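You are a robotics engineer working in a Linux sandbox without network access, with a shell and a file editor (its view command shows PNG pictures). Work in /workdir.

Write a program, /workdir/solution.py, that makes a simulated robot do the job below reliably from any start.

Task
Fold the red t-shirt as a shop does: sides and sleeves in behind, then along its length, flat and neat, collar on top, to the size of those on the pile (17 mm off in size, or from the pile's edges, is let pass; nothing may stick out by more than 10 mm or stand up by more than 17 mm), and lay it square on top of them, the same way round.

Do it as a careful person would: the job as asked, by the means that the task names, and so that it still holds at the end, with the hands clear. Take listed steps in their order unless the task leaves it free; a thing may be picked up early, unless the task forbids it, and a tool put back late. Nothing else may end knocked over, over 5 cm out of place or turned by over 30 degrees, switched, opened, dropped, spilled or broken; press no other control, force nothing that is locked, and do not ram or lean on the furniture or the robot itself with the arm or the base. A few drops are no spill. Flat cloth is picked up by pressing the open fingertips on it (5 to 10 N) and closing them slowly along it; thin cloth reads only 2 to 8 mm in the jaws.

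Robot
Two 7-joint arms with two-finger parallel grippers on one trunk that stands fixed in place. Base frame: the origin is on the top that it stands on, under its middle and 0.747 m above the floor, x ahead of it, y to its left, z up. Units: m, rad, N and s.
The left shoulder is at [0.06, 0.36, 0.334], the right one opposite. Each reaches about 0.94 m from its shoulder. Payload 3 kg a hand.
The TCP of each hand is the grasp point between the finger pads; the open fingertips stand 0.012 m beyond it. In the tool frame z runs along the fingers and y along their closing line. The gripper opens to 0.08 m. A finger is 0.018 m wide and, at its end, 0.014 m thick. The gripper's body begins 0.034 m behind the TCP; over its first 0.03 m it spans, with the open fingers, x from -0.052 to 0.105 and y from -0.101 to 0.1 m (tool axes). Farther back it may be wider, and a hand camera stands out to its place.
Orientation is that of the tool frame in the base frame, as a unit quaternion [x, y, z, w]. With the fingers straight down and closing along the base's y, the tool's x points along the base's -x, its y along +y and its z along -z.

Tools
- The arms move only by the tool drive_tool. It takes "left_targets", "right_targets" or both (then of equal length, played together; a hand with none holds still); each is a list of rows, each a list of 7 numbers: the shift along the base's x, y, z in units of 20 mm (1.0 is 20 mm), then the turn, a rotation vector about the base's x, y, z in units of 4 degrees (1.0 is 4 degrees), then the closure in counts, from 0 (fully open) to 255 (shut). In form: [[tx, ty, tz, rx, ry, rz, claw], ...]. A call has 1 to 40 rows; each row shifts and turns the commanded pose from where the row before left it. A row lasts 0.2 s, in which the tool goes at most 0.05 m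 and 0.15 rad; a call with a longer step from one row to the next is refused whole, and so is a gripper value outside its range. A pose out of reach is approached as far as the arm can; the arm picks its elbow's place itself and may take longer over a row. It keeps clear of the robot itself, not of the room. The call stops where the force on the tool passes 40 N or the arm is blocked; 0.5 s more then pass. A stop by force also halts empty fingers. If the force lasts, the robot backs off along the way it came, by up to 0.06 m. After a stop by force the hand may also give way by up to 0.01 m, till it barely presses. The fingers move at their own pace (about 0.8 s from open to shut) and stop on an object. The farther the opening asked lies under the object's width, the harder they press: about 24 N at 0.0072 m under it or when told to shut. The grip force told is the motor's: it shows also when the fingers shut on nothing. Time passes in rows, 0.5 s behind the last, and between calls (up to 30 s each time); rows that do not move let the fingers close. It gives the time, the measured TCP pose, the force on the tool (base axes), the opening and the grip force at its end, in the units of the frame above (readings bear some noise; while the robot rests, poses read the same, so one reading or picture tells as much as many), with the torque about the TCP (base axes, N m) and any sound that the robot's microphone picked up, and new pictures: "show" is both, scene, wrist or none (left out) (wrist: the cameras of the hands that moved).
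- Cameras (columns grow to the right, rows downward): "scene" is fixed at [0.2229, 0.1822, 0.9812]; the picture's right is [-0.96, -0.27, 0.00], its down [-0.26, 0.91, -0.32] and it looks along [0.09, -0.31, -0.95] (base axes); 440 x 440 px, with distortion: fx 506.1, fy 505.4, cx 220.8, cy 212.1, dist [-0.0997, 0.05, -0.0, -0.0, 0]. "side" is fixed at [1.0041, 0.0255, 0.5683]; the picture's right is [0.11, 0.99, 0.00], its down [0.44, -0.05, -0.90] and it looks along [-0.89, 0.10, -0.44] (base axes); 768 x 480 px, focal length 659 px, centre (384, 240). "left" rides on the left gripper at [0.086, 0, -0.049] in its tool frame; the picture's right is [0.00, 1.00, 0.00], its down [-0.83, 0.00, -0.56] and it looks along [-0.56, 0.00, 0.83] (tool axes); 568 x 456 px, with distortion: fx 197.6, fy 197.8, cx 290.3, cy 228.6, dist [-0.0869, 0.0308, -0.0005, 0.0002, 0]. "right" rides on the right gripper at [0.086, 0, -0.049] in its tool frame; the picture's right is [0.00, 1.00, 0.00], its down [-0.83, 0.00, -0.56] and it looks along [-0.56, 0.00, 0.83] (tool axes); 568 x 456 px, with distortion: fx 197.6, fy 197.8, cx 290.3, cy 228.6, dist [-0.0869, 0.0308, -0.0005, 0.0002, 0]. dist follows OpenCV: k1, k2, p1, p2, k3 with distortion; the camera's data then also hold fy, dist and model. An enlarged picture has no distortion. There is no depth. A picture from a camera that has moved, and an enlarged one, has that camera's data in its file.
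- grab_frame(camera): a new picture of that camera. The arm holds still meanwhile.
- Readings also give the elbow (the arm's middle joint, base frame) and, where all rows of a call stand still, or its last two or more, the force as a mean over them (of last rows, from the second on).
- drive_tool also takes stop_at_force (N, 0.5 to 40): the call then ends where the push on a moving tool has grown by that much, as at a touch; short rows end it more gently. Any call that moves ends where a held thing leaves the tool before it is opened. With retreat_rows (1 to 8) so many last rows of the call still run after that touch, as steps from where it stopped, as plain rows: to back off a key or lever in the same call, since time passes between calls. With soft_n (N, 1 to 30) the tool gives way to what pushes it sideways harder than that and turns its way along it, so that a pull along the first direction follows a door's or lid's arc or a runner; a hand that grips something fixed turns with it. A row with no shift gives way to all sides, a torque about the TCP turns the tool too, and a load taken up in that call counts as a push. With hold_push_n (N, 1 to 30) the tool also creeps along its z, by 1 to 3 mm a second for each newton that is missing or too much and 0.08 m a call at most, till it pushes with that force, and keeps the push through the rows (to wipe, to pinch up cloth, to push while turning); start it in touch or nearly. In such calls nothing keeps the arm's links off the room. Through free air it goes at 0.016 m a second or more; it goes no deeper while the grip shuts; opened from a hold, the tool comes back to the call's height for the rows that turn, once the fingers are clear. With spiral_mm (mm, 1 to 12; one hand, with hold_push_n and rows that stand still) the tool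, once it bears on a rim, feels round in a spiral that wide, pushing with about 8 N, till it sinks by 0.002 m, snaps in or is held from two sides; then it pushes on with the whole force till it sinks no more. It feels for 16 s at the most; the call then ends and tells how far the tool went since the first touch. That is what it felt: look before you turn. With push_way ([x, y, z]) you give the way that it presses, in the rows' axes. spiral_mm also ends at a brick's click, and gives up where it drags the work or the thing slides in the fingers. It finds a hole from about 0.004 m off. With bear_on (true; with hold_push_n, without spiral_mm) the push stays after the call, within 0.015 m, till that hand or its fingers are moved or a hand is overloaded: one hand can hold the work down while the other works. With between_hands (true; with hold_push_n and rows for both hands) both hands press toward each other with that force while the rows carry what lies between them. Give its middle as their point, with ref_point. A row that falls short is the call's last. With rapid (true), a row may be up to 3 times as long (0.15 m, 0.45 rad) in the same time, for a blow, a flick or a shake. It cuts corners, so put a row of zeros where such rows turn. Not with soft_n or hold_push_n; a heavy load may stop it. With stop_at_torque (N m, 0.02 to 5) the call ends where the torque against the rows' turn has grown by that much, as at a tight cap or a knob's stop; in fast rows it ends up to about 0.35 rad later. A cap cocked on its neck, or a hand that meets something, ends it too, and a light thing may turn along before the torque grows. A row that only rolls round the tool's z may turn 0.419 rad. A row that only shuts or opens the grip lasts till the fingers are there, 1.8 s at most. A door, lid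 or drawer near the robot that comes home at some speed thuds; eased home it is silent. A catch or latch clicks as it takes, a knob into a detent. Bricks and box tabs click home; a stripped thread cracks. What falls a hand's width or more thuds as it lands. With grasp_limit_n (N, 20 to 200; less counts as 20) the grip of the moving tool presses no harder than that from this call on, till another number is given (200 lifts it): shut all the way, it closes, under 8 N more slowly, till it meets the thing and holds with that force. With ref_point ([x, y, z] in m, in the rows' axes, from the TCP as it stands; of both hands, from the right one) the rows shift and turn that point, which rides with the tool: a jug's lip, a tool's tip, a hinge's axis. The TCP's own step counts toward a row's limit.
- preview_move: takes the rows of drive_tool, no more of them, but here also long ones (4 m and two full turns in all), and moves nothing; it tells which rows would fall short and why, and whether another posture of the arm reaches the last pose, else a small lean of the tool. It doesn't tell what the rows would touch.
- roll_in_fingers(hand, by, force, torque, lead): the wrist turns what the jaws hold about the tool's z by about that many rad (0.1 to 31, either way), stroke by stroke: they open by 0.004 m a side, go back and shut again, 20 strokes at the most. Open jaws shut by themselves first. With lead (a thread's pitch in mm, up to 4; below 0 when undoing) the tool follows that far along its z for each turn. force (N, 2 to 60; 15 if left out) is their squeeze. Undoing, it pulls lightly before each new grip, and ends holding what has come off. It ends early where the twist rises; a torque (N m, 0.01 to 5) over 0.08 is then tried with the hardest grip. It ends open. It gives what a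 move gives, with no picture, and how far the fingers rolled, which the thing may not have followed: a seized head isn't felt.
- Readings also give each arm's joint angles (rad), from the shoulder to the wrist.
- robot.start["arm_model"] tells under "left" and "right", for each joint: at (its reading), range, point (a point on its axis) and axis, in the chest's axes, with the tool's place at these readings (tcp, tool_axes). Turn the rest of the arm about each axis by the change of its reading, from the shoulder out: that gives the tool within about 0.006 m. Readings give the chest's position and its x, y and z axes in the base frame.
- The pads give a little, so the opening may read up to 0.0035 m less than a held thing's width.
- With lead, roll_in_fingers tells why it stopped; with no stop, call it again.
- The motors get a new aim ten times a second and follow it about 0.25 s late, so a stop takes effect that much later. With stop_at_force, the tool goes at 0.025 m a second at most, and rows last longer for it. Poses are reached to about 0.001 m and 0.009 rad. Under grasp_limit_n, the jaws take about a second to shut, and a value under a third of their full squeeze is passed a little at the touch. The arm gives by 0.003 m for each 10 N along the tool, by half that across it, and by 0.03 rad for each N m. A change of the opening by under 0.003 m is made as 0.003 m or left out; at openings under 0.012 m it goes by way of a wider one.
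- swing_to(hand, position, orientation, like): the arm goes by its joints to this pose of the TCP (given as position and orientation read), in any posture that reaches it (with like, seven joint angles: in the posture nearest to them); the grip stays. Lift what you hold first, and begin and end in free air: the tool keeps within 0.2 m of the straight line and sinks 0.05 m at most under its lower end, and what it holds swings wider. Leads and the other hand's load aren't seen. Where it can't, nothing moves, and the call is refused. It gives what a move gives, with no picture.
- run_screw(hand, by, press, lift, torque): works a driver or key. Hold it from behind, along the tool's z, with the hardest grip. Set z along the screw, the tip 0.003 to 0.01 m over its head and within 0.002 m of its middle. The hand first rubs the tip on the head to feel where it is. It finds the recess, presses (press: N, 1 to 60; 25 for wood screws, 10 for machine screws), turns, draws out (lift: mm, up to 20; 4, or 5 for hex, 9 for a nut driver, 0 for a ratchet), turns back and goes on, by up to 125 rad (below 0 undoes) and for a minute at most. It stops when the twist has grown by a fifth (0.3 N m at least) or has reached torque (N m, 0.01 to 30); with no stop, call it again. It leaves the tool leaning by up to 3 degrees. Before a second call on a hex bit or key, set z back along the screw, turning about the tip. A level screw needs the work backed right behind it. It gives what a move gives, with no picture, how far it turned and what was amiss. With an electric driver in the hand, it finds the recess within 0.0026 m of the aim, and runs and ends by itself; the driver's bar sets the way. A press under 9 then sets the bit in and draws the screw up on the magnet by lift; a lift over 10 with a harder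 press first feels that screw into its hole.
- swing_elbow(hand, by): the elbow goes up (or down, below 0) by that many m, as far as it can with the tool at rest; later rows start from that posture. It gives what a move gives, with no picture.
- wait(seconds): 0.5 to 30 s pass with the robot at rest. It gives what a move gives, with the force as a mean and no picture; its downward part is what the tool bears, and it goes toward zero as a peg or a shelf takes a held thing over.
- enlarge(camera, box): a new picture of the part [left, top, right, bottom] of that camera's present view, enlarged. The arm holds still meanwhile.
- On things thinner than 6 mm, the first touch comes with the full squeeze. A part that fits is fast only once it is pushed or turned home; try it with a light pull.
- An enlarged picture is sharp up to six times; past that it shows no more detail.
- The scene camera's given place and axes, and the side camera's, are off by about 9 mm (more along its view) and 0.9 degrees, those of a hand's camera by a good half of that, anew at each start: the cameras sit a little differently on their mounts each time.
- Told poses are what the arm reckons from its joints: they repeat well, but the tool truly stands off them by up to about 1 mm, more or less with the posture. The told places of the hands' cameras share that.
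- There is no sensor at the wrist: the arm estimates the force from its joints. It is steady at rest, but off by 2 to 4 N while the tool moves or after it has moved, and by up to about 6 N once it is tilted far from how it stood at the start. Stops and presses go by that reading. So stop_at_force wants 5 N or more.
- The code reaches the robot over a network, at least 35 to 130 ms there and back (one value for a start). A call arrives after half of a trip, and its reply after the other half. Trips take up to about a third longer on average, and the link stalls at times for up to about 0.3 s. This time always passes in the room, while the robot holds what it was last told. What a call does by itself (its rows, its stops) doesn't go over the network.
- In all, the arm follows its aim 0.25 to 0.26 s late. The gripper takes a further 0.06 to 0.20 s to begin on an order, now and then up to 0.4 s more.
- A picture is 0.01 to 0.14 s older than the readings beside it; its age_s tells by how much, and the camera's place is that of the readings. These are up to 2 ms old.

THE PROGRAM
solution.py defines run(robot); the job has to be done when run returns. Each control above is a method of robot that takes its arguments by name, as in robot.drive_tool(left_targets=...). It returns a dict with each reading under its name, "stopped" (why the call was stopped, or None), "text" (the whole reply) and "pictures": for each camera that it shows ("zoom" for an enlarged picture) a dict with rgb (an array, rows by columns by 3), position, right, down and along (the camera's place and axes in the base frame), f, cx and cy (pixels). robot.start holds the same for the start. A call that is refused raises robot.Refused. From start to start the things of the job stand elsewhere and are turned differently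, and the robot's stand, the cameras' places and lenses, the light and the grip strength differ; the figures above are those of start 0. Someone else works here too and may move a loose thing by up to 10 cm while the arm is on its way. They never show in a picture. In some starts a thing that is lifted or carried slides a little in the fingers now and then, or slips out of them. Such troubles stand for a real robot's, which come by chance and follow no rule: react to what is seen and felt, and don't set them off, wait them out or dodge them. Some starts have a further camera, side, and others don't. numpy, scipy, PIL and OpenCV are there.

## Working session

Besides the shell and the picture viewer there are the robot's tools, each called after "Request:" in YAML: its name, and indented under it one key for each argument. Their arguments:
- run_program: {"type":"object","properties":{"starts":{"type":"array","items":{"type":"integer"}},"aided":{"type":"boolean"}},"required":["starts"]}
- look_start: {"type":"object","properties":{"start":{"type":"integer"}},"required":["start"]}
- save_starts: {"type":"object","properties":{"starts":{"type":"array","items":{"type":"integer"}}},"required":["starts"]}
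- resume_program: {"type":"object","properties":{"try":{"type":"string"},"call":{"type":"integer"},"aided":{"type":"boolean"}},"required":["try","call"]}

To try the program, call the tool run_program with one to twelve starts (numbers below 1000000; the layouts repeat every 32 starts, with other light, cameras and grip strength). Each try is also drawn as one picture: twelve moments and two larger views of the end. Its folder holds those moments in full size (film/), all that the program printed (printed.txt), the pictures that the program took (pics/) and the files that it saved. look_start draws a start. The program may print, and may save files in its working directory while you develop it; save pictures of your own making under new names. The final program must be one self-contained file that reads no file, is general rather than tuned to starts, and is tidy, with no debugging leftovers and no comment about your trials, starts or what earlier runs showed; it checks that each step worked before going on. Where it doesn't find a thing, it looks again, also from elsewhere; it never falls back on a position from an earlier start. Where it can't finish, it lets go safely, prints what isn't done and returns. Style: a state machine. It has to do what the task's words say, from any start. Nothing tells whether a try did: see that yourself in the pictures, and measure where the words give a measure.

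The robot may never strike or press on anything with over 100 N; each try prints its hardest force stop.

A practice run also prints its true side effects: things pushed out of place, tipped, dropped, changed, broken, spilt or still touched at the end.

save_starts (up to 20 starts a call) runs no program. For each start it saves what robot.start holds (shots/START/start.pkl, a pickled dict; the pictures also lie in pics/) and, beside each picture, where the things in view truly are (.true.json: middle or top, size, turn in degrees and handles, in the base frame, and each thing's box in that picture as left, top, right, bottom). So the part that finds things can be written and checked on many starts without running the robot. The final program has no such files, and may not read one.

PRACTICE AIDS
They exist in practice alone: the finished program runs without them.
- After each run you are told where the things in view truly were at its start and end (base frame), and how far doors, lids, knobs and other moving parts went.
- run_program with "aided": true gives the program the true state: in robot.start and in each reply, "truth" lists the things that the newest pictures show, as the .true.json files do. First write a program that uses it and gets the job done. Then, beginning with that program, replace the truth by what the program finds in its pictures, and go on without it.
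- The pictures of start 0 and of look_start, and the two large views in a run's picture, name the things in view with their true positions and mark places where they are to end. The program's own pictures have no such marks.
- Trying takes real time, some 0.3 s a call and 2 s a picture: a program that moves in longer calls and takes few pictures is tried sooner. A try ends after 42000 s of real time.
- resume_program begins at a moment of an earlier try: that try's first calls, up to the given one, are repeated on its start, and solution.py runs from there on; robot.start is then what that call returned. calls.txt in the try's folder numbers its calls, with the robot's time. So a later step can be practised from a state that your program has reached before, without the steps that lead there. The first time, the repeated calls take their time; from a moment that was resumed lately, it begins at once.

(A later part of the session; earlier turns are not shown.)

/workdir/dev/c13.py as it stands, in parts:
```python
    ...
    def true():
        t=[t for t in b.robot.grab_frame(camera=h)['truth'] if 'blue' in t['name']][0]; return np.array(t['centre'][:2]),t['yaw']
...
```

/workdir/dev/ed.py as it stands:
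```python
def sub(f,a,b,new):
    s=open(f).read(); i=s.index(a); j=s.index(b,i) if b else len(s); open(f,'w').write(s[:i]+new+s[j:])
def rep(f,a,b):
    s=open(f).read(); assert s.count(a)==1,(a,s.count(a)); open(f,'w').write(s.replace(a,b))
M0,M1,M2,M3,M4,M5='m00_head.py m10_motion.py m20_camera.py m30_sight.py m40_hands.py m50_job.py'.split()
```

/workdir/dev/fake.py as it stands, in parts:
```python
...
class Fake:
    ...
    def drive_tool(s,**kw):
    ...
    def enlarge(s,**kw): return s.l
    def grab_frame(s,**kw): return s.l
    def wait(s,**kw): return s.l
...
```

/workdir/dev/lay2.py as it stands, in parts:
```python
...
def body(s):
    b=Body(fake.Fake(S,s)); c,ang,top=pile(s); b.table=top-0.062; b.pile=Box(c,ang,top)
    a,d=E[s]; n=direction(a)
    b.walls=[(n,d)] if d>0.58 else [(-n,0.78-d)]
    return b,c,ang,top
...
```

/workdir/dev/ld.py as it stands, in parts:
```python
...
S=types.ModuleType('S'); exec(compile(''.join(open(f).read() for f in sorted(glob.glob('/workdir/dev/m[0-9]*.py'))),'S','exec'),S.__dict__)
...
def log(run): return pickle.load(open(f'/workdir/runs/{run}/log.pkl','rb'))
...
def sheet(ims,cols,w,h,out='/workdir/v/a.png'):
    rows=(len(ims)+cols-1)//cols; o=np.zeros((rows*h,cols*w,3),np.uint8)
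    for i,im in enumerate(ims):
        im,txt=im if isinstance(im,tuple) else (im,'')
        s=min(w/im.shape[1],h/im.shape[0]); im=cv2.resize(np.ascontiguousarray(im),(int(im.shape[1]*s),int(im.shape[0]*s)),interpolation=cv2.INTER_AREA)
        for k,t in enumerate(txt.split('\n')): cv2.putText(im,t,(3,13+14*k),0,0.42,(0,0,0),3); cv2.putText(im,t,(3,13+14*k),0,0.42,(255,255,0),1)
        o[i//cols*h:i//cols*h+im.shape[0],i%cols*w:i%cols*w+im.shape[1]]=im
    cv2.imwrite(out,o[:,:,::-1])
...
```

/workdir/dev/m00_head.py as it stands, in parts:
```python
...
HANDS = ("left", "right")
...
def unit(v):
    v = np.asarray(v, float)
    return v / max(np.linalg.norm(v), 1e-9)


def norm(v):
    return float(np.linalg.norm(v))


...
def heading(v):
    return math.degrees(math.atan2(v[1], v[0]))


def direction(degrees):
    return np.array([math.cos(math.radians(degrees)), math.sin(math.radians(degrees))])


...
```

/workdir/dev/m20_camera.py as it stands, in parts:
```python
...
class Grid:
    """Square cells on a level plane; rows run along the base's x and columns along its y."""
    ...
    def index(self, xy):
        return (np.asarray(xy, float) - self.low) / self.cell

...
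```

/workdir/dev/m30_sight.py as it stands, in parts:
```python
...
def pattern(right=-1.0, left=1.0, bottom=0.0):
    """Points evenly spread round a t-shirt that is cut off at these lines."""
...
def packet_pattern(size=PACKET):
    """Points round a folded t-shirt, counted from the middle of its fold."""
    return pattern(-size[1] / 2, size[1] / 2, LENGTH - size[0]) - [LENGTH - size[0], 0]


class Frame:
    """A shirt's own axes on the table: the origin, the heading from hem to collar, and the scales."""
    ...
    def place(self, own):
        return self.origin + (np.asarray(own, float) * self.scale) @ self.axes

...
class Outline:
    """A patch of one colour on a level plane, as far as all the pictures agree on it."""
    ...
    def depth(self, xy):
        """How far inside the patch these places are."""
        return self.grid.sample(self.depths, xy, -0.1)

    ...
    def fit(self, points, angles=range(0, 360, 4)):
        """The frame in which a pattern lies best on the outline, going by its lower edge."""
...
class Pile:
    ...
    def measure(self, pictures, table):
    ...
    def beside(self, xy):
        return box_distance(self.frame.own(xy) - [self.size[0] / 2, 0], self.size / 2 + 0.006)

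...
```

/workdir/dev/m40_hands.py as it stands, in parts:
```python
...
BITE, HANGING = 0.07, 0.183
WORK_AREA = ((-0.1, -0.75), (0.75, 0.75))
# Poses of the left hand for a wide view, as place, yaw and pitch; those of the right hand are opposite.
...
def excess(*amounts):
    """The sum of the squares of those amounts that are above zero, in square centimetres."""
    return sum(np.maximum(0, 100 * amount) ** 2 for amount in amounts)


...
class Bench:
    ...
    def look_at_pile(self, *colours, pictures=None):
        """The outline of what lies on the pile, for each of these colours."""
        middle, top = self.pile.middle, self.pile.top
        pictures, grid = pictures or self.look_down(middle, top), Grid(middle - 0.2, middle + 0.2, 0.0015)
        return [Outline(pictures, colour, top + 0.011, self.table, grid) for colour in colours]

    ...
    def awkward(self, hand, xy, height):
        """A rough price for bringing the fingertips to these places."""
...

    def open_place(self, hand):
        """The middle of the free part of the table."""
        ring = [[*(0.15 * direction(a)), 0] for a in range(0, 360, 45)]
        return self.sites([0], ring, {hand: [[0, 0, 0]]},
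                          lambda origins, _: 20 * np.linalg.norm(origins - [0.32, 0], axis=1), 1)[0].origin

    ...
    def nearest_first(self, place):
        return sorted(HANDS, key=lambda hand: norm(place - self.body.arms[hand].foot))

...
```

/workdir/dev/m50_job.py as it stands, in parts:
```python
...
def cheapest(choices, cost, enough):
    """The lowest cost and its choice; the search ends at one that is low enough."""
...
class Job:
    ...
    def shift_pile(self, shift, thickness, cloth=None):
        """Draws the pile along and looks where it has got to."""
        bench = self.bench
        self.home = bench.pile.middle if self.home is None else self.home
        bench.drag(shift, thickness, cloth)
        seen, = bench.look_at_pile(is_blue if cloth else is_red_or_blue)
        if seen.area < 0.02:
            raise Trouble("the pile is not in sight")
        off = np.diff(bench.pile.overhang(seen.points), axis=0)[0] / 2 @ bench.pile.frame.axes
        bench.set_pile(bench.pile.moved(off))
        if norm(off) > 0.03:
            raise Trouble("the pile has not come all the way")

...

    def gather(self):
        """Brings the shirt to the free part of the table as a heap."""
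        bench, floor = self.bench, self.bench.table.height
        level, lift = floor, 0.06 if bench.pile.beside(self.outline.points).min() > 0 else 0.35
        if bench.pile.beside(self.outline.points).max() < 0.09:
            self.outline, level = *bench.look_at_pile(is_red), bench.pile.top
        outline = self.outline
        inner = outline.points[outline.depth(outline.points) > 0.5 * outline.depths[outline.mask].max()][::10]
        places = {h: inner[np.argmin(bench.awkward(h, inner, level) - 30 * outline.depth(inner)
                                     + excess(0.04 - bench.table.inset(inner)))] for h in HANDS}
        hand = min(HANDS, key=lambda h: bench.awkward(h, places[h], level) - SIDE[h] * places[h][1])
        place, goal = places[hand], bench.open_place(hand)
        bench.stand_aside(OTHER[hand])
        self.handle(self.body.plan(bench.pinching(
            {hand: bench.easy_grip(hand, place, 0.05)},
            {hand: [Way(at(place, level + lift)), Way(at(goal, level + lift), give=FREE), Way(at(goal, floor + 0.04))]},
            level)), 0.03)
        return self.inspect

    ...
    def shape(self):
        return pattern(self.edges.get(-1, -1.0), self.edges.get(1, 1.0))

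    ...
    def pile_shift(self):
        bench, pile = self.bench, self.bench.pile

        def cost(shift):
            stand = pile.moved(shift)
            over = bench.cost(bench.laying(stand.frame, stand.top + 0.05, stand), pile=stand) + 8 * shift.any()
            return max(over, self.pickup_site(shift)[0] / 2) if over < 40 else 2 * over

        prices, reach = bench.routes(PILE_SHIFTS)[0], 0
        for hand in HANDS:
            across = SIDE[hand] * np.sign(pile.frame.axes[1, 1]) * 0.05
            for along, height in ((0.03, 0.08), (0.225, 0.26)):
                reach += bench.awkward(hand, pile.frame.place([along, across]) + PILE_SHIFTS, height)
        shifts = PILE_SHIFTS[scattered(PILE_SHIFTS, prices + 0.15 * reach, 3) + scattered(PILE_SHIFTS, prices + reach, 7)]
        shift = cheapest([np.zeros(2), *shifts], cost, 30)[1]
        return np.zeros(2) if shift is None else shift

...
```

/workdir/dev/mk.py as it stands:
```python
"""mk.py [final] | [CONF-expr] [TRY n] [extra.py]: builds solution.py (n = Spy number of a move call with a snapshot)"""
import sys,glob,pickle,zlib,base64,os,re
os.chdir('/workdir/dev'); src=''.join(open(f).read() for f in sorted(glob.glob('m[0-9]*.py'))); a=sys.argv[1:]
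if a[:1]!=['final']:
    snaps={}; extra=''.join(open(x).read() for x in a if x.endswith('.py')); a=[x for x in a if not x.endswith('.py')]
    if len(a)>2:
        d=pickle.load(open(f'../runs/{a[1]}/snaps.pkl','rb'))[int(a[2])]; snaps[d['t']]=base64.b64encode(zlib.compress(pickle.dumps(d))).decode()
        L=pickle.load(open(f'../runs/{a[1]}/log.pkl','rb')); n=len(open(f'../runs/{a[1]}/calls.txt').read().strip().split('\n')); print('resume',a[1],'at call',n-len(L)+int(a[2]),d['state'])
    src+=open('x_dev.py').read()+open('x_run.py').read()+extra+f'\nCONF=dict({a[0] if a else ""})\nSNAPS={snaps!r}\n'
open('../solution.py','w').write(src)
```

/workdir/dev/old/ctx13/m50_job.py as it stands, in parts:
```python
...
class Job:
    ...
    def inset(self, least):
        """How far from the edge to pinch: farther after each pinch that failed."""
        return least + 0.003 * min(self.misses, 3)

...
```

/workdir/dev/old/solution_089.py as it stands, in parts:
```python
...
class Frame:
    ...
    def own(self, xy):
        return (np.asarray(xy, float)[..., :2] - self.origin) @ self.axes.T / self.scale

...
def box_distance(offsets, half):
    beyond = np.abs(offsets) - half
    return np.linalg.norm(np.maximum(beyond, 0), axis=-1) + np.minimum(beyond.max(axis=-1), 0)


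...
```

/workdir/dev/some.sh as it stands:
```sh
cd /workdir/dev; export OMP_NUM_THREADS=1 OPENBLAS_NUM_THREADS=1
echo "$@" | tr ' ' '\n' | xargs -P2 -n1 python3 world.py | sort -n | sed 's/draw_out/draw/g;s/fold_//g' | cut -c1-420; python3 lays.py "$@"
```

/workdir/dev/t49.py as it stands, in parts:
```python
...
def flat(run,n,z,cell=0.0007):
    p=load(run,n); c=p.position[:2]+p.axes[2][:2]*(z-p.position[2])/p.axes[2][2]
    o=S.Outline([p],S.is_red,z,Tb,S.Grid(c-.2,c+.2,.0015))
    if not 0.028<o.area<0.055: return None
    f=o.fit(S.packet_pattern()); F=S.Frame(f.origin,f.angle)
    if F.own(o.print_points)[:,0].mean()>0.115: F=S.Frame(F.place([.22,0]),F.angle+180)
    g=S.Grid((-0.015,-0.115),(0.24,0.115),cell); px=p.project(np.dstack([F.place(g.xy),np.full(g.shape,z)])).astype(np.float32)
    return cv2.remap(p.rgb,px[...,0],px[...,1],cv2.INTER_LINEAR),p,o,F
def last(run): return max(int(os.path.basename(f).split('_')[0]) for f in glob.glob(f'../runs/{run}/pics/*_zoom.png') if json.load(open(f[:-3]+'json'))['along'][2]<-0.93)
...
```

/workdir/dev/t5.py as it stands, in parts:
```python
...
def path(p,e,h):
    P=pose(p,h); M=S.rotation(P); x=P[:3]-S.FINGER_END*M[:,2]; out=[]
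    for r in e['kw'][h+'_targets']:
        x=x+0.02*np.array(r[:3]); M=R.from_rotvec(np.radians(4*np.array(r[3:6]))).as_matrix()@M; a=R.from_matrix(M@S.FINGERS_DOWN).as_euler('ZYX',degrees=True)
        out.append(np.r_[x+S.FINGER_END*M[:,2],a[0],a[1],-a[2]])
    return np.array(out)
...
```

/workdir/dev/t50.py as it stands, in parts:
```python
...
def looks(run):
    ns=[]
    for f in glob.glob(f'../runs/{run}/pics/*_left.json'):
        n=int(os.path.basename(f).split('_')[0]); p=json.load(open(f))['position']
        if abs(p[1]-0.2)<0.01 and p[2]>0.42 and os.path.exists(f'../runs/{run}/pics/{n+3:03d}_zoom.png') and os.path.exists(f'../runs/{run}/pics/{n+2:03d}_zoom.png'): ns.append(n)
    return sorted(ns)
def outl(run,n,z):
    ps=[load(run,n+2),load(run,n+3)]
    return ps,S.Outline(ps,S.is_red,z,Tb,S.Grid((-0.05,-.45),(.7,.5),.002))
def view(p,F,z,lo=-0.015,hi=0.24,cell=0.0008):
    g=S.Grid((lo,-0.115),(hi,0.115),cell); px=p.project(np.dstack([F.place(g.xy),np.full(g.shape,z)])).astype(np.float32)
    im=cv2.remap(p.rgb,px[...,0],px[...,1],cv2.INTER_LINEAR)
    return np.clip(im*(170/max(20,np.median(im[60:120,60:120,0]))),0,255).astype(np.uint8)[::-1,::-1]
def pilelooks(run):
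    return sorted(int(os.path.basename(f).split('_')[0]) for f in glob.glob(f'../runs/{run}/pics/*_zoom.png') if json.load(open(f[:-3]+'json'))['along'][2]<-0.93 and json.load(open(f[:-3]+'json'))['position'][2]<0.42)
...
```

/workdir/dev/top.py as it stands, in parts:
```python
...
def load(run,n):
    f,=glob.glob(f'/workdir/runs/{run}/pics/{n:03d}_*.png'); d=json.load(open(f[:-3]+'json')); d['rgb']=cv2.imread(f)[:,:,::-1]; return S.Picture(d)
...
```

View /workdir/v/a.png

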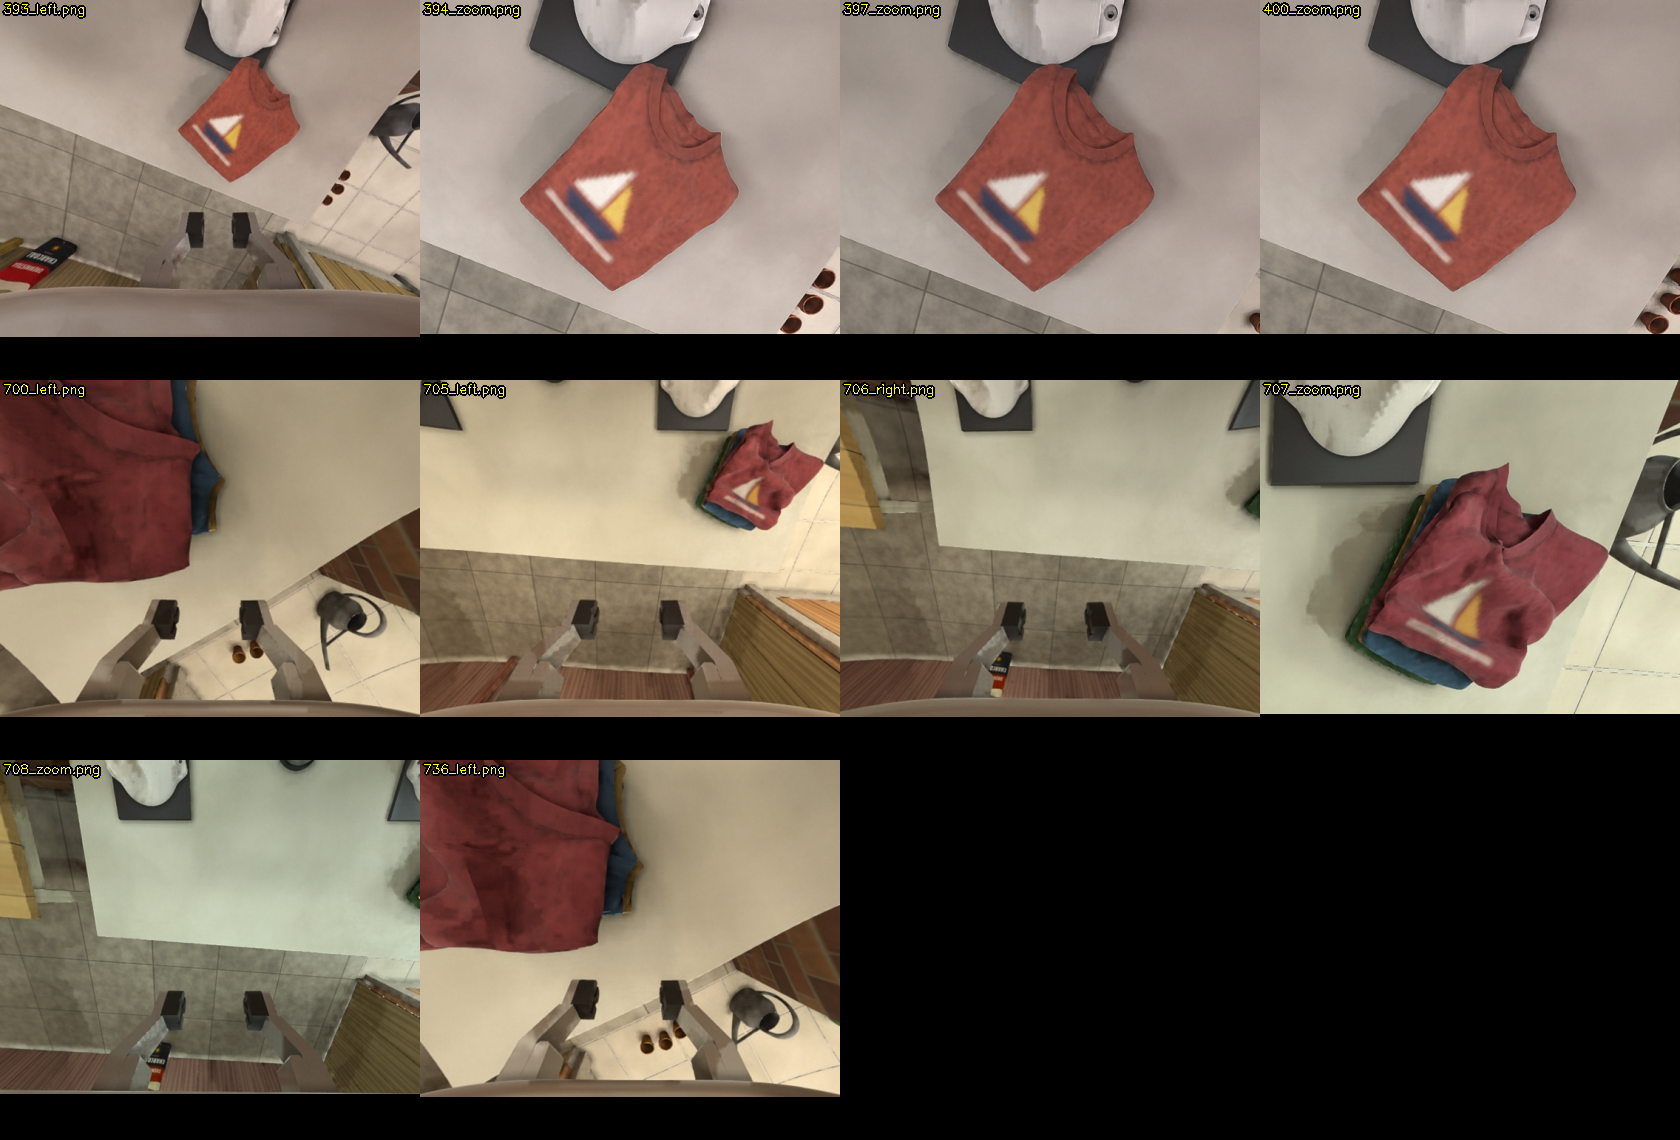

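```bash
cd /workdir/dev; cat > /tmp/w/x.py <<'E'
from t50 import *
out=[]
for a in ('07','08'):
    for d in sorted(glob.glob(f'../runs/{a}*')):
        if not os.path.exists(d+'/printed.txt') or 'Done:' not in open(d+'/printed.txt').read(): continue
        try: r=flat(d[8:],last(d[8:]),0.064)
        except Exception: continue
        if not r: continue
        P=r[2].points*[1,np.sign(r[2].middle[1])]-[0.06,0.36]; i=np.linalg.norm(P,axis=1).argmin()
        out.append((round(1000*S.norm(P[i])),d[8:],int(d[-3:].lstrip('tar'))%32,(1000*P[i]).round()))
for o in sorted(out,key=lambda o:o[0])[:14]: print(*o)
import json
res={}
for d in glob.glob('../shots/*'):
    n=int(os.path.basename(d))
    for f in glob.glob(d+'/**/*.true.json',recursive=True):
        T=json.load(open(f)); T=T if isinstance(T,list) else T.get('things',T)
        for t in T:
            if 'blue' in t['name']:
                ang=[v for k,v in t.items() if 'turn' in k][0]+90
                F=S.Frame(np.array(t['middle'][:2])-0.11*S.direction(ang),ang); P=F.place(S.packet_pattern(np.array([.226,.189]))); P=P*[1,np.sign(t['middle'][1])]-[0.06,0.36]
                i=np.linalg.norm(P,axis=1).argmin(); res.setdefault(n%32,{})[n]=(round(1000*S.norm(P[i])),round(S.heading(P[i])))
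for k in sorted(res,key=lambda k:min(res[k].values()))[:14]: print(k,res[k])
print(len(res))
st=pickle.load(open(glob.glob('../shots/13/start.pkl')[0],'rb')); print(st['arm_model']['left'])
E
python3 - < /tmp/w/x.py | cut -c1-600
```

```text
99 077_start303 15 [34. 93.]
100 087_start453 5 [ 41. -92.]
106 086_start427 11 [52. 92.]
107 079_start363 11 [73. 78.]
110 089_start461 13 [102.  40.]
114 086_start445 29 [100. -55.]
118 089_start467 19 [82. 85.]
119 086_start421 5 [  54. -106.]
120 089_start463 15 [ 53. 108.]
122 078_start349 29 [113. -46.]
125 079_start367 15 [ 50. 115.]
125 086_start440 24 [119.  41.]
126 079_start379 27 [124. -22.]
129 077_start315 27 [126. -28.]Traceback (most recent call last):
  File "<stdin>", line 20, in <module>
IndexError: list index out of range
```

```bash
cd /workdir/dev; cat > /tmp/w/x.py <<'E'
from ed import *
sub(M5,'    def gather(self):','        hand = min(HANDS, key=lambda h: bench.awkward(h, places[h], level)','''    def gather(self):
        """Brings the shirt to the free part of the table as a heap. Where it lies on the pile, it is taken from there."""
        bench, pile, outline, floor = self.bench, self.bench.pile, self.outline, self.bench.table.height
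        level, lift = floor, 0.06
        inner = outline.points[outline.depth(outline.points) > 0.5 * outline.depths[outline.mask].max()][::10]
        if pile.beside(outline.points).min() < 0:
            (top,), lift = bench.look_at_pile(is_red), 0.35
            over = top.points[(top.depth(top.points) > 0.02) & (pile.beside(top.points) < -0.05)][::10]
            if len(over):
                self.outline, level, inner = top, pile.top, over
        prices = excess(0.04 - bench.table.inset(inner)) - 30 * self.outline.depth(inner) + list(map(bench.misses, inner))
        places = {h: inner[np.argmin(prices + bench.awkward(h, inner, level))] for h in HANDS}
''')
E
python3 - < /tmp/w/x.py; sed -n '/def gather/,/def draw_out/p' m50_job.py; cat > /tmp/w/x.py <<'E'
from t50 import *
run='089_start470'
k=[n for n in pilelooks(run) if n<694][-1]; p=load(run,k)
pile=object.__new__(S.Pile); pile.middle=np.array([.293,.499]); pile.top=0.054
class T2:
    covers=staticmethod(lambda xy:np.ones(xy.shape[:-1],bool))
b=[n for n in pilelooks(run) if n<k-10][-1]; pile.measure([load(run,b)],T2); print(k,b,pile.size,pile.middle)
for n in (k,b):
    top=S.Outline([load(run,n)],S.is_red,pile.top+.011,T2,S.Grid(pile.middle-.2,pile.middle+.2,.0015))
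    over=top.points[(top.depth(top.points) > 0.02) & (pile.beside(top.points) < -0.05)][::10]; print(n,top.area,len(over))
ps,o=outl(run,694,0.0); print('rest view',pile.beside(o.points).min(),pile.beside(o.points).max())
E
python3 - < /tmp/w/x.py
cat > ../solution.py <<'E'
def run(robot):
    r = robot.wait(seconds=3)
    print({k: v for k, v in r.items() if k not in ("text", "pictures")})
    robot.grab_frame(camera="left")
    robot.enlarge(camera="left", box=[330, 0, 568, 200])
    robot.enlarge(camera="right", box=[450, 0, 568, 180])
E
```

```text
    def gather(self):
        """Brings the shirt to the free part of the table as a heap. Where it lies on the pile, it is taken from there."""
        bench, pile, outline, floor = self.bench, self.bench.pile, self.outline, self.bench.table.height
        level, lift = floor, 0.06
        inner = outline.points[outline.depth(outline.points) > 0.5 * outline.depths[outline.mask].max()][::10]
        if pile.beside(outline.points).min() < 0:
            (top,), lift = bench.look_at_pile(is_red), 0.35
            over = top.points[(top.depth(top.points) > 0.02) & (pile.beside(top.points) < -0.05)][::10]
            if len(over):
                self.outline, level, inner = top, pile.top, over
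        prices = excess(0.04 - bench.table.inset(inner)) - 30 * self.outline.depth(inner) + list(map(bench.misses, inner))
        places = {h: inner[np.argmin(prices + bench.awkward(h, inner, level))] for h in HANDS}
        hand = min(HANDS, key=lambda h: bench.awkward(h, places[h], level) - SIDE[h] * places[h][1])
        place, goal = places[hand], bench.open_place(hand)
        bench.stand_aside(OTHER[hand])
        self.handle(self.body.plan(bench.pinching(
            {hand: bench.easy_grip(hand, place, 0.05)},
            {hand: [Way(at(place, level + lift)), Way(at(goal, level + lift), give=FREE), Way(at(goal, floor + 0.04))]},
            level)), 0.03)
        return self.inspect

    def draw_out(self):
691 662 [0.22226501 0.18389945] [0.29528441 0.49540834]
691 0.03805875 570
662 0.0 0
rest view -0.09789681769387722 0.0013827621697893588
```

Request:
resume_program:
  try: "089_start461"
  call: 361
  aided: true

```text
start 461: the program ran to its end; ended at 549 s after 4 calls; force stops 0; side effects: red tee is still touched; picture: runs/090_start461/film.png
truly, at the start (base frame, m): red t-shirt middle [0.248, 0.168, 0.013], its own corners (two of the hem, then the upper outer ends) [[0.304, 0.17, -0.006], [0.242, 0.165, -0.008], [0.242, 0.238, -0.008], [0.244, 0.045, -0.008]], the middle of its top edge [0.192, 0.154, -0.007], 22% lying open; folded blue t-shirt middle [0.273, 0.456, 0.043], turned 66.0 degrees; folded yellow t-shirt middle [0.266, 0.459, 0.022], turned 67.0 degrees; folded green t-shirt middle [0.27, 0.45, 0.001], turned 65.0 degrees
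truly, at the end (base frame, m): red t-shirt middle [0.281, 0.451, 0.066], its own corners (two of the hem, then the upper outer ends) [[0.21, 0.46, 0.06], [0.24, 0.491, 0.061], [0.243, 0.472, 0.06], [0.257, 0.526, 0.068]], the middle of its top edge [0.164, 0.476, 0.056], 28% lying open; folded blue t-shirt middle [0.273, 0.456, 0.043], turned 66.0 degrees
{'stopped': None, 't': 548.5, 'left_position': [0.4238, 0.1997, 0.3756], 'left_orientation': [0.002, 0.987, -0.002, -0.162], 'left_ft_force': [-0.3, 2.2, 0.2], 'left_mean force': [-0.19, 2.15, 0.19], 'left_ft_torque': [-0.13, 0.07, 0.25], 'left_opening': 0.0195, 'left_gripper_force': 0.1, 'left_joint angles': [0.024, -0.311, 0.3, 2.234, 0.187, 1.518, 0.253], 'left_elbow': [0.0379, 0.3359, 0.659], 'right_position': [0.4235, -0.2004, 0.3752], 'right_orientation': [-0.002, 0.987, 0.0, -0.161], 'right_ft_force': [-1.7, -1.3, 1.5], 'right_mean force': [-1.57, -1.33, 1.71], 'right_ft_torque': [0.27, 0.1, 0.06], 'right_opening': 0.0784, 'right_gripper_force': 0.0, 'right_joint angles': [1.332, -0.478, -0.845, 2.238, -0.173, 1.515, 0.625], 'right_elbow': [0.097, -0.4689, 0.6401], 'chest position': [0.0, -0.0001, 0.3341], 'chest axes': [[1.0, 0.0, 0.0], [0.0, 1.0, 0.0], [0.0, 0.0, 1.0]], 'truth': [{'name': 'red t-shirt', 'centre': [0.281, 0.451, 0.066], 'corners': [[0.222, 0.578, 0.056], [0.14, 0.411, 0.057], [0.335, 0.331, 0.061], [0.397, 0.488, 0.062]], 'top_z': 0.087, 'own_corners': [[0.21, 0.46, 0.06], [0.24, 0.491, 0.061], [0.243, 0.472, 0.06], [0.257, 0.526, 0.068]], 'lies_open': 0.28, 'neck': [0.164, 0.476, 0.056]}, {'name': 'folded blue t-shirt', 'centre': [0.273, 0.456, 0.043], 'size': [0.189, 0.229, 0.021], 'yaw': 66.0, 'tilt': 0, 'foot_top_z': [0.032, 0.053]}]}
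```

```bash
cd /workdir/dev; cat > ../solution.py <<'E'
import numpy as np
def go(robot, r, target, turn=(0,0,0), claw=20, n=None, **kw):
    d = (np.array(target) - r["left_position"])
    n = n or int(np.linalg.norm(d) / 0.04) + 3
    return robot.drive_tool(left_targets=[[*(d / n / 0.02), *(np.array(turn) / n / 4), claw]] * n, **kw)
def run(robot):
    r = robot.wait(seconds=0.5)
    r = go(robot, r, [0.30, 0.455, 0.16], (0, 18.6, 0))
    r = go(robot, r, [0.30, 0.455, 0.10])
    r = go(robot, r, [0.30, 0.455, 0.073], n=8)
    print(r["left_position"], r["left_ft_force"], r["left_orientation"], r["stopped"])
    r = robot.drive_tool(left_targets=[[0.25, 0.1, 0, 0, 0, 0, 20]] * 4 + [[0, 0, 0, 0, 0, 0, 20]] + [[0, 0, 1.5, 0, 0, 0, 20]] * 3)
    r = go(robot, r, [0.4238, 0.1997, 0.3756], (0, -18.6, 0))
    print(robot.grab_frame(camera="left").get("truth"))
E
```

```text
(no output)
```

Request:
resume_program:
  try: "089_start461"
  call: 361
  aided: true

```text
start 461: the program ran to its end; ended at 557 s after 7 calls; force stops 0; side effects: none; picture: runs/091_start461/film.png
truly, at the start (base frame, m): red t-shirt middle [0.248, 0.168, 0.013], its own corners (two of the hem, then the upper outer ends) [[0.304, 0.17, -0.006], [0.242, 0.165, -0.008], [0.242, 0.238, -0.008], [0.244, 0.045, -0.008]], the middle of its top edge [0.192, 0.154, -0.007], 22% lying open; folded blue t-shirt middle [0.273, 0.456, 0.043], turned 66.0 degrees; folded yellow t-shirt middle [0.266, 0.459, 0.022], turned 67.0 degrees; folded green t-shirt middle [0.27, 0.45, 0.001], turned 65.0 degrees
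truly, at the end (base frame, m): red t-shirt middle [0.297, 0.458, 0.065], its own corners (two of the hem, then the upper outer ends) [[0.226, 0.465, 0.059], [0.254, 0.497, 0.061], [0.258, 0.479, 0.06], [0.274, 0.533, 0.069]], the middle of its top edge [0.185, 0.486, 0.057], 28% lying open; folded blue t-shirt middle [0.288, 0.462, 0.043], turned 67.0 degrees
[0.3007, 0.4549, 0.0761] [-2.3, 0.1, 13.7] [0.0, 0.947, -0.001, -0.32] None
[{'name': 'red t-shirt', 'centre': [0.297, 0.458, 0.065], 'corners': [[0.24, 0.586, 0.058], [0.157, 0.414, 0.059], [0.354, 0.338, 0.061], [0.413, 0.496, 0.063]], 'top_z': 0.085, 'own_corners': [[0.226, 0.465, 0.059], [0.254, 0.497, 0.061], [0.258, 0.479, 0.06], [0.274, 0.533, 0.069]], 'lies_open': 0.28, 'neck': [0.185, 0.486, 0.057]}, {'name': 'folded blue t-shirt', 'centre': [0.288, 0.462, 0.043], 'size': [0.189, 0.229, 0.021], 'yaw': 67.0, 'tilt': 0, 'foot_top_z': [0.032, 0.053]}]
```

```bash
cd /workdir/dev; cp old/solution_089.py ../solution.py; ls ../shots | head -50 | tr '\n' ' '; cat > /tmp/w/x.py <<'E'
from ld import *
import re
res={}
for d in sorted(glob.glob('../runs/0[678]*')):
    if not os.path.exists(d+'/log.pkl'): continue
    n=int(d.split('start')[1]); L=log(d[8:])
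    B=[t for e in L[:60] for t in e.get('truth') or [] if 'blue' in t['name']]
    if B:
        t=B[0]; v=[]
        for ang in (t['yaw']+90,):
            F=S.Frame(np.array(t['centre'][:2]),ang); foot=np.array([0.06,0.36*np.sign(t['centre'][1])]); o=F.own(foot)
            res.setdefault(n%32,[]).append((round(1000*float(S.box_distance(o,np.array([.221,.184])/2+.006))),*(1000*o).round().astype(int).tolist()))
    if d[8:11] in('086','078','077') and 'Done:' in open(d+'/printed.txt').read():
        R=[t for e in L for t in e.get('truth') or [] if 'red' in t['name']][-1]
        B=[t for e in L for t in e.get('truth') or [] if 'blue' in t['name']]
        m=re.findall(r'standing up: (\d+)',open(d+'/printed.txt').read())
        if B and m: print(d[8:],'measured',m[-1],'true',round(1000*(R['top_z']-B[0]['foot_top_z'][1]))-21,'centre',round(1000*(R['centre'][2]-B[0]['foot_top_z'][1])))
for k in sorted(res,key=lambda k:min(res[k])): print(k,res[k][:4])
E
python3 - < /tmp/w/x.py | cut -c1-200
```

```text
0 1 10 11 12 13 14 15 16 17 18 19 2 20 21 22 23 24 25 26 27 28 29 3 30 31 4 5 6 7 8 9 077_start303 measured 14 true 14 centre 11
077_start313 measured 12 true 9 centre 13
077_start315 measured 9 true 10 centre 12
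078_start321 measured 11 true 13 centre 12
078_start323 measured 11 true 8 centre 12
078_start336 measured 8 true 9 centre 12
078_start342 measured 14 true 12 centre 12
078_start346 measured 15 true 11 centre 12
078_start349 measured 11 true 9 centre 11
078_start350 measured 11 true 8 centre 12
086_start418 measured 7 true 9 centre 12
086_start420 measured 11 true 10 centre 12
086_start421 measured 11 true 10 centre 12
086_start427 measured 12 true 8 centre 12
086_start428 measured 10 true 8 centre 12
086_start430 measured 13 true 13 centre 11
086_start433 measured 11 true 10 centre 12
086_start434 measured 11 true 10 centre 13
086_start440 measured 10 true 9 centre 12
086_start445 measured 10 true 11 centre 12
086_start447 measured 10 true 11 centre 12
13 [(86, 156, 174), (86, 156, 174)]
11 [(97, 173, 177), (97, 173, 177), (97, 173, 177), (97, 173, 177)]
24 [(98, 153, 189)]
5 [(104, -185, -176), (104, -185, -176), (104, -185, -176), (192, -302, 146)]
27 [(105, 214, -135), (105, 214, -135)]
0 [(113, 162, 201), (113, 162, 201), (113, 162, 201), (113, 162, 201)]
19 [(115, -43, 213)]
15 [(116, 36, 214), (116, 36, 214), (116, 36, 214), (116, 36, 214)]
6 [(118, 205, -176), (118, 205, -176), (118, 205, -176)]
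25 [(122, 239, -33)]
29 [(124, -240, -18), (124, -240, -18), (124, -240, -18), (124, -240, -18)]
3 [(126, 228, 156)]
1 [(127, 130, 224)]
9 [(129, 106, 227), (129, 106, 227), (129, 106, 227), (129, 106, 227)]
22 [(129, 160, 219)]
16 [(141, 258, 67), (140, 257, 67)]
20 [(144, -260, 22), (144, -260, 22), (144, -260, 22), (144, -260, 22)]
10 [(147, 218, 204), (147, 218, 204), (147, 218, 204), (147, 218, 204)]
21 [(148, -98, 246)]
4 [(154, -271, 101), (154, -271, 101), (154, -271, 101), (154, -271, 101)]
8 [(155, 61, 253)]
18 [(169, -286, -60), (169, -286, -60), (169, -286, -60), (169, -286, -60)]
28 [(176, 257, 205), (176, 257, 205)]
26 [(183, -46, 281)]
14 [(186, 67, 284), (186, 67, 284), (186, 67, 284), (186, 67, 284)]
30 [(186, 298, 140), (186, 298, 140)]
31 [(189, 306, 110)]
2 [(199, 305, 160), (199, 305, 160), (199, 305, 160), (199, 305, 160)]
7 [(227, -343, 67), (227, -343, 67), (227, -343, 67)]
12 [(238, -355, 62), (238, -355, 62), (238, -355, 62)]
17 [(265, 67, 363), (265, 67, 363), (265, 67, 363), (265, 67, 363)]
```

```bash
cd /workdir/dev; cat > /tmp/w/x.py <<'E'
from t50 import *
run='089_start470'
fs=sorted(glob.glob(f'../runs/{run}/pics/*.png'))[:6]; print([os.path.basename(f) for f in fs])
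ims=[]
for n in (694,705,730):
    for k in (0,2):
        ps=[load(run,n+k),load(run,n+k+1)]
        class T3:
            covers=staticmethod(lambda xy:(xy[...,0]<0.47)&(np.abs(xy[...,1])<0.72))
        o=S.Outline(ps,S.is_red,-0.003,T3,S.Grid(*S.WORK_AREA,0.005))
        F=S.Frame((.295,.495),157); b=S.box_distance(F.own(o.points),np.array([.117,.098]))
        print(n,k,o.area,b.min(),b.max())
        ims.append((np.dstack([o.mask*255,o.seen*100,(S.box_distance(F.own(o.grid.xy),np.array([.117,.098]))<0)*255]).astype(np.uint8)[::-1,::-1],str(n+k)))
sheet(ims,3,450,260)
E
python3 - < /tmp/w/x.py
```

```text
['000_left.png', '000_right.png', '000_scene.png', '000_side.png', '002_left.png', '003_right.png']
694 0 0.0531 -0.09799999999999988 0.09865010083219783
694 2 0.052950000000000004 -0.09799999999999988 0.09865010083219783
705 0 0.052725 -0.09799999999999988 0.09669644518975146
705 2 0.052775 -0.09799999999999988 0.09865010083219783
730 0 0.053250000000000006 -0.09799999999999988 0.09669644518975146
730 2 0.053325000000000004 -0.09799999999999988 0.09865010083219783
```

View /workdir/v/a.png

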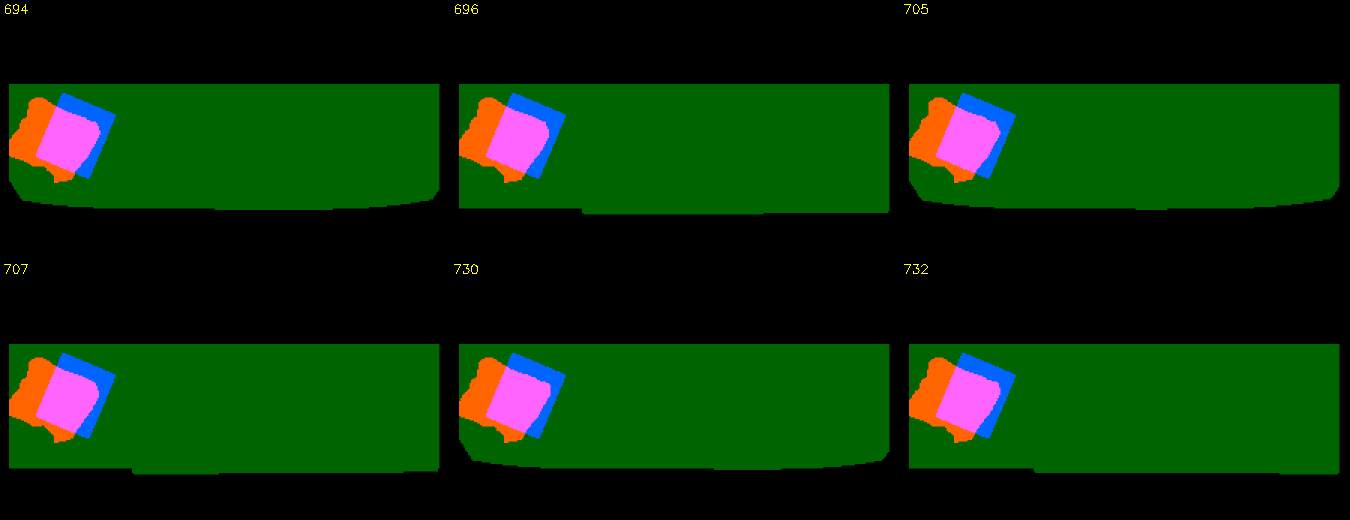

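```bash
cd /workdir/dev; cat > /tmp/w/x.py <<'E'
from ed import *
rep(M4,'WORK_AREA = ','# How far from the middle of an arm\'s foot the pile has to stand, for a shirt on it not to touch that foot.\nFOOT_ROOM = 0.118\nWORK_AREA = ')
rep(M4,'    def open_place(self, hand):','''    def foot_clearance(self):
        """The small shift that takes the pile clear of the nearer arm's foot."""
        foot = self.body.arms[self.nearest_first(self.pile.middle)[0]].foot
        return np.clip(FOOT_ROOM - self.pile.beside(foot), 0, 0.022) * unit(self.pile.middle - foot)

    def open_place(self, hand):''')
rep(M5,'self.home = bench.pile.middle if self.home is None else self.home','self.home = bench.pile.middle + bench.foot_clearance() if self.home is None else self.home')
rep(M5,'''        shift = cheapest([np.zeros(2), *shifts], cost, 30)[1]
        return np.zeros(2) if shift is None else shift''','''        least = bench.foot_clearance() * (self.home is None and norm(bench.foot_clearance()) > 0.012)
        shift = cheapest([least, *shifts], cost, 30)[1]
        return least if shift is None else shift''')
rep(M5,'if norm(off) > 0.03:','if norm(off) > 0.025:')
E
python3 - < /tmp/w/x.py; python3 mk.py final; grep -n -A3 "^def unit" m00_head.py; (timeout 500 sh some.sh 13 11 24 5 27 0 2>&1 | tail -14); cat > /tmp/w/x.py <<'E'
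from t50 import *
ims=[]
for run in ('089_start470','089_start460','089_start471'):
    L=looks(run); PL=pilelooks(run); A={n:outl(run,n,0.012) for n in L}
    red=[k for k in PL if flat(run,k,0.067)]
    firsts=[k for i,k in enumerate(red) if i==0 or k-red[i-1]>150]
    for k in firsts:
        pk=[n for n in L if n<k-4]
        two=[n for n in pk if A[n][1].area>0.058][-1]
        ps,o=A[two]; f=o.fit(S.pattern(-.085,.085)); ims.append((view(ps[0],S.Frame(f.origin,f.angle),0.005,-.015,.46,0.0015),f'{run[-3:]} {two}'))
        ps,o=A[pk[-1]]; f=o.fit(S.packet_pattern()); F=S.Frame(f.origin,f.angle)
        if F.own(o.print_points)[:,0].mean()>0.115: F=S.Frame(F.place([.22,0]),F.angle+180)
        ims.append((view(min(ps,key=lambda p:S.norm(p.position[:2]-o.middle)),F,0.012),str(pk[-1])))
        r=flat(run,red[red.index(k)+2],0.067); ims.append((view(r[1],r[3],0.067),str(k)))
sheet(ims,6,280,310)
E
python3 - < /tmp/w/x.py
```

```text
35:def unit(v):
36-    v = np.asarray(v, float)
37-    return v / max(np.linalg.norm(v), 1e-9)
38-
0 draw 1 spread 9 smooth <15%-0> 4 16 slide (-10) 1 1 smooth <7%-10> 16 16 side <7%-10> 4 4 side 4 4 length x 22 slide (-54) 1 1 length 20 20 35/3s carry 35/3s pat
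5 1 room[0.4, -0.41] draw gather 0 draw 1 spread 10 smooth <0%-0> 3 4 slide (30) 1 1 smooth <0%30> 5 25 side <0%30> 3 3 side 12 12 length x 37 12 slide (24) 0 0 length 12 12 x x 24 slide (106) 14 14 24 carry 24 pat return_pile 1
11 draw 1 spread 65/4s smooth <30%15> 97 x 51/3s 33/4s 36 21 x x x 58 x 18 x 34 x 13 x 77 x 82/4s slide (10) 18 18 smooth <13%25> 33/4s 33/2s side <13%25> 53/3s 37 16 slide (5) 0 0 side <20%30> 16 16 side x 25 slide (66) 1 1 side 32 32 length x 25 slide (-24) 0 0 length 26 26 45/6s fetch_pile [0.14, -0.14] 1 44/7s carry 44/7s pat return_pile 0
13 draw 1 spread 10 smooth <22%-0> 6 43/4s 11 16 slide (-20) 1 1 smooth <14%-20> 18 18 side <13%-20> 12 13 slide (-5) 0 0 side <18%-25> 18 18 side x 8 slide (-78) 1 1 side 8 8 length 55/3s 23/3s slide (-6) 0 0 length 31/3s 31/3s 104/7s 12 slide (62) 4 4 12 fetch_pile [0.020034554016147225, 0.00908936991072973] 0 12 carry 12 pat return_pile
24 draw 1 spread 7 smooth <16%-5> 5 41/2s 3 21 slide (-10) 0 0 smooth <11%-15> 25 25 side <11%-15> 3 3 side x 4 slide (-84) 1 1 side 4 4 length x 12 slide (-18) 0 0 length 12 12 x 82/2s 12 slide (75) 15 15 13 fetch_pile [0.020928503332787916, 0.006782163979843386] 0 12 carry 12 pat return_pile
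27 1 room[0.3, 0.49] draw 41/4s spread 12 smooth <19%-0> 19 9 slide (-25) 1 1 smooth <14%-25> 7 7 side <13%-25> 15 11 15 side x 6 slide (-72) 1 1 side 6 6 length x 37 32 slide (30) 0 0 length 31 31 80/4s 79/2s 30 slide (56) 5 5 x 28 slide (24) 8 8 27/2s carry 27/2s pat return_pile 1
```

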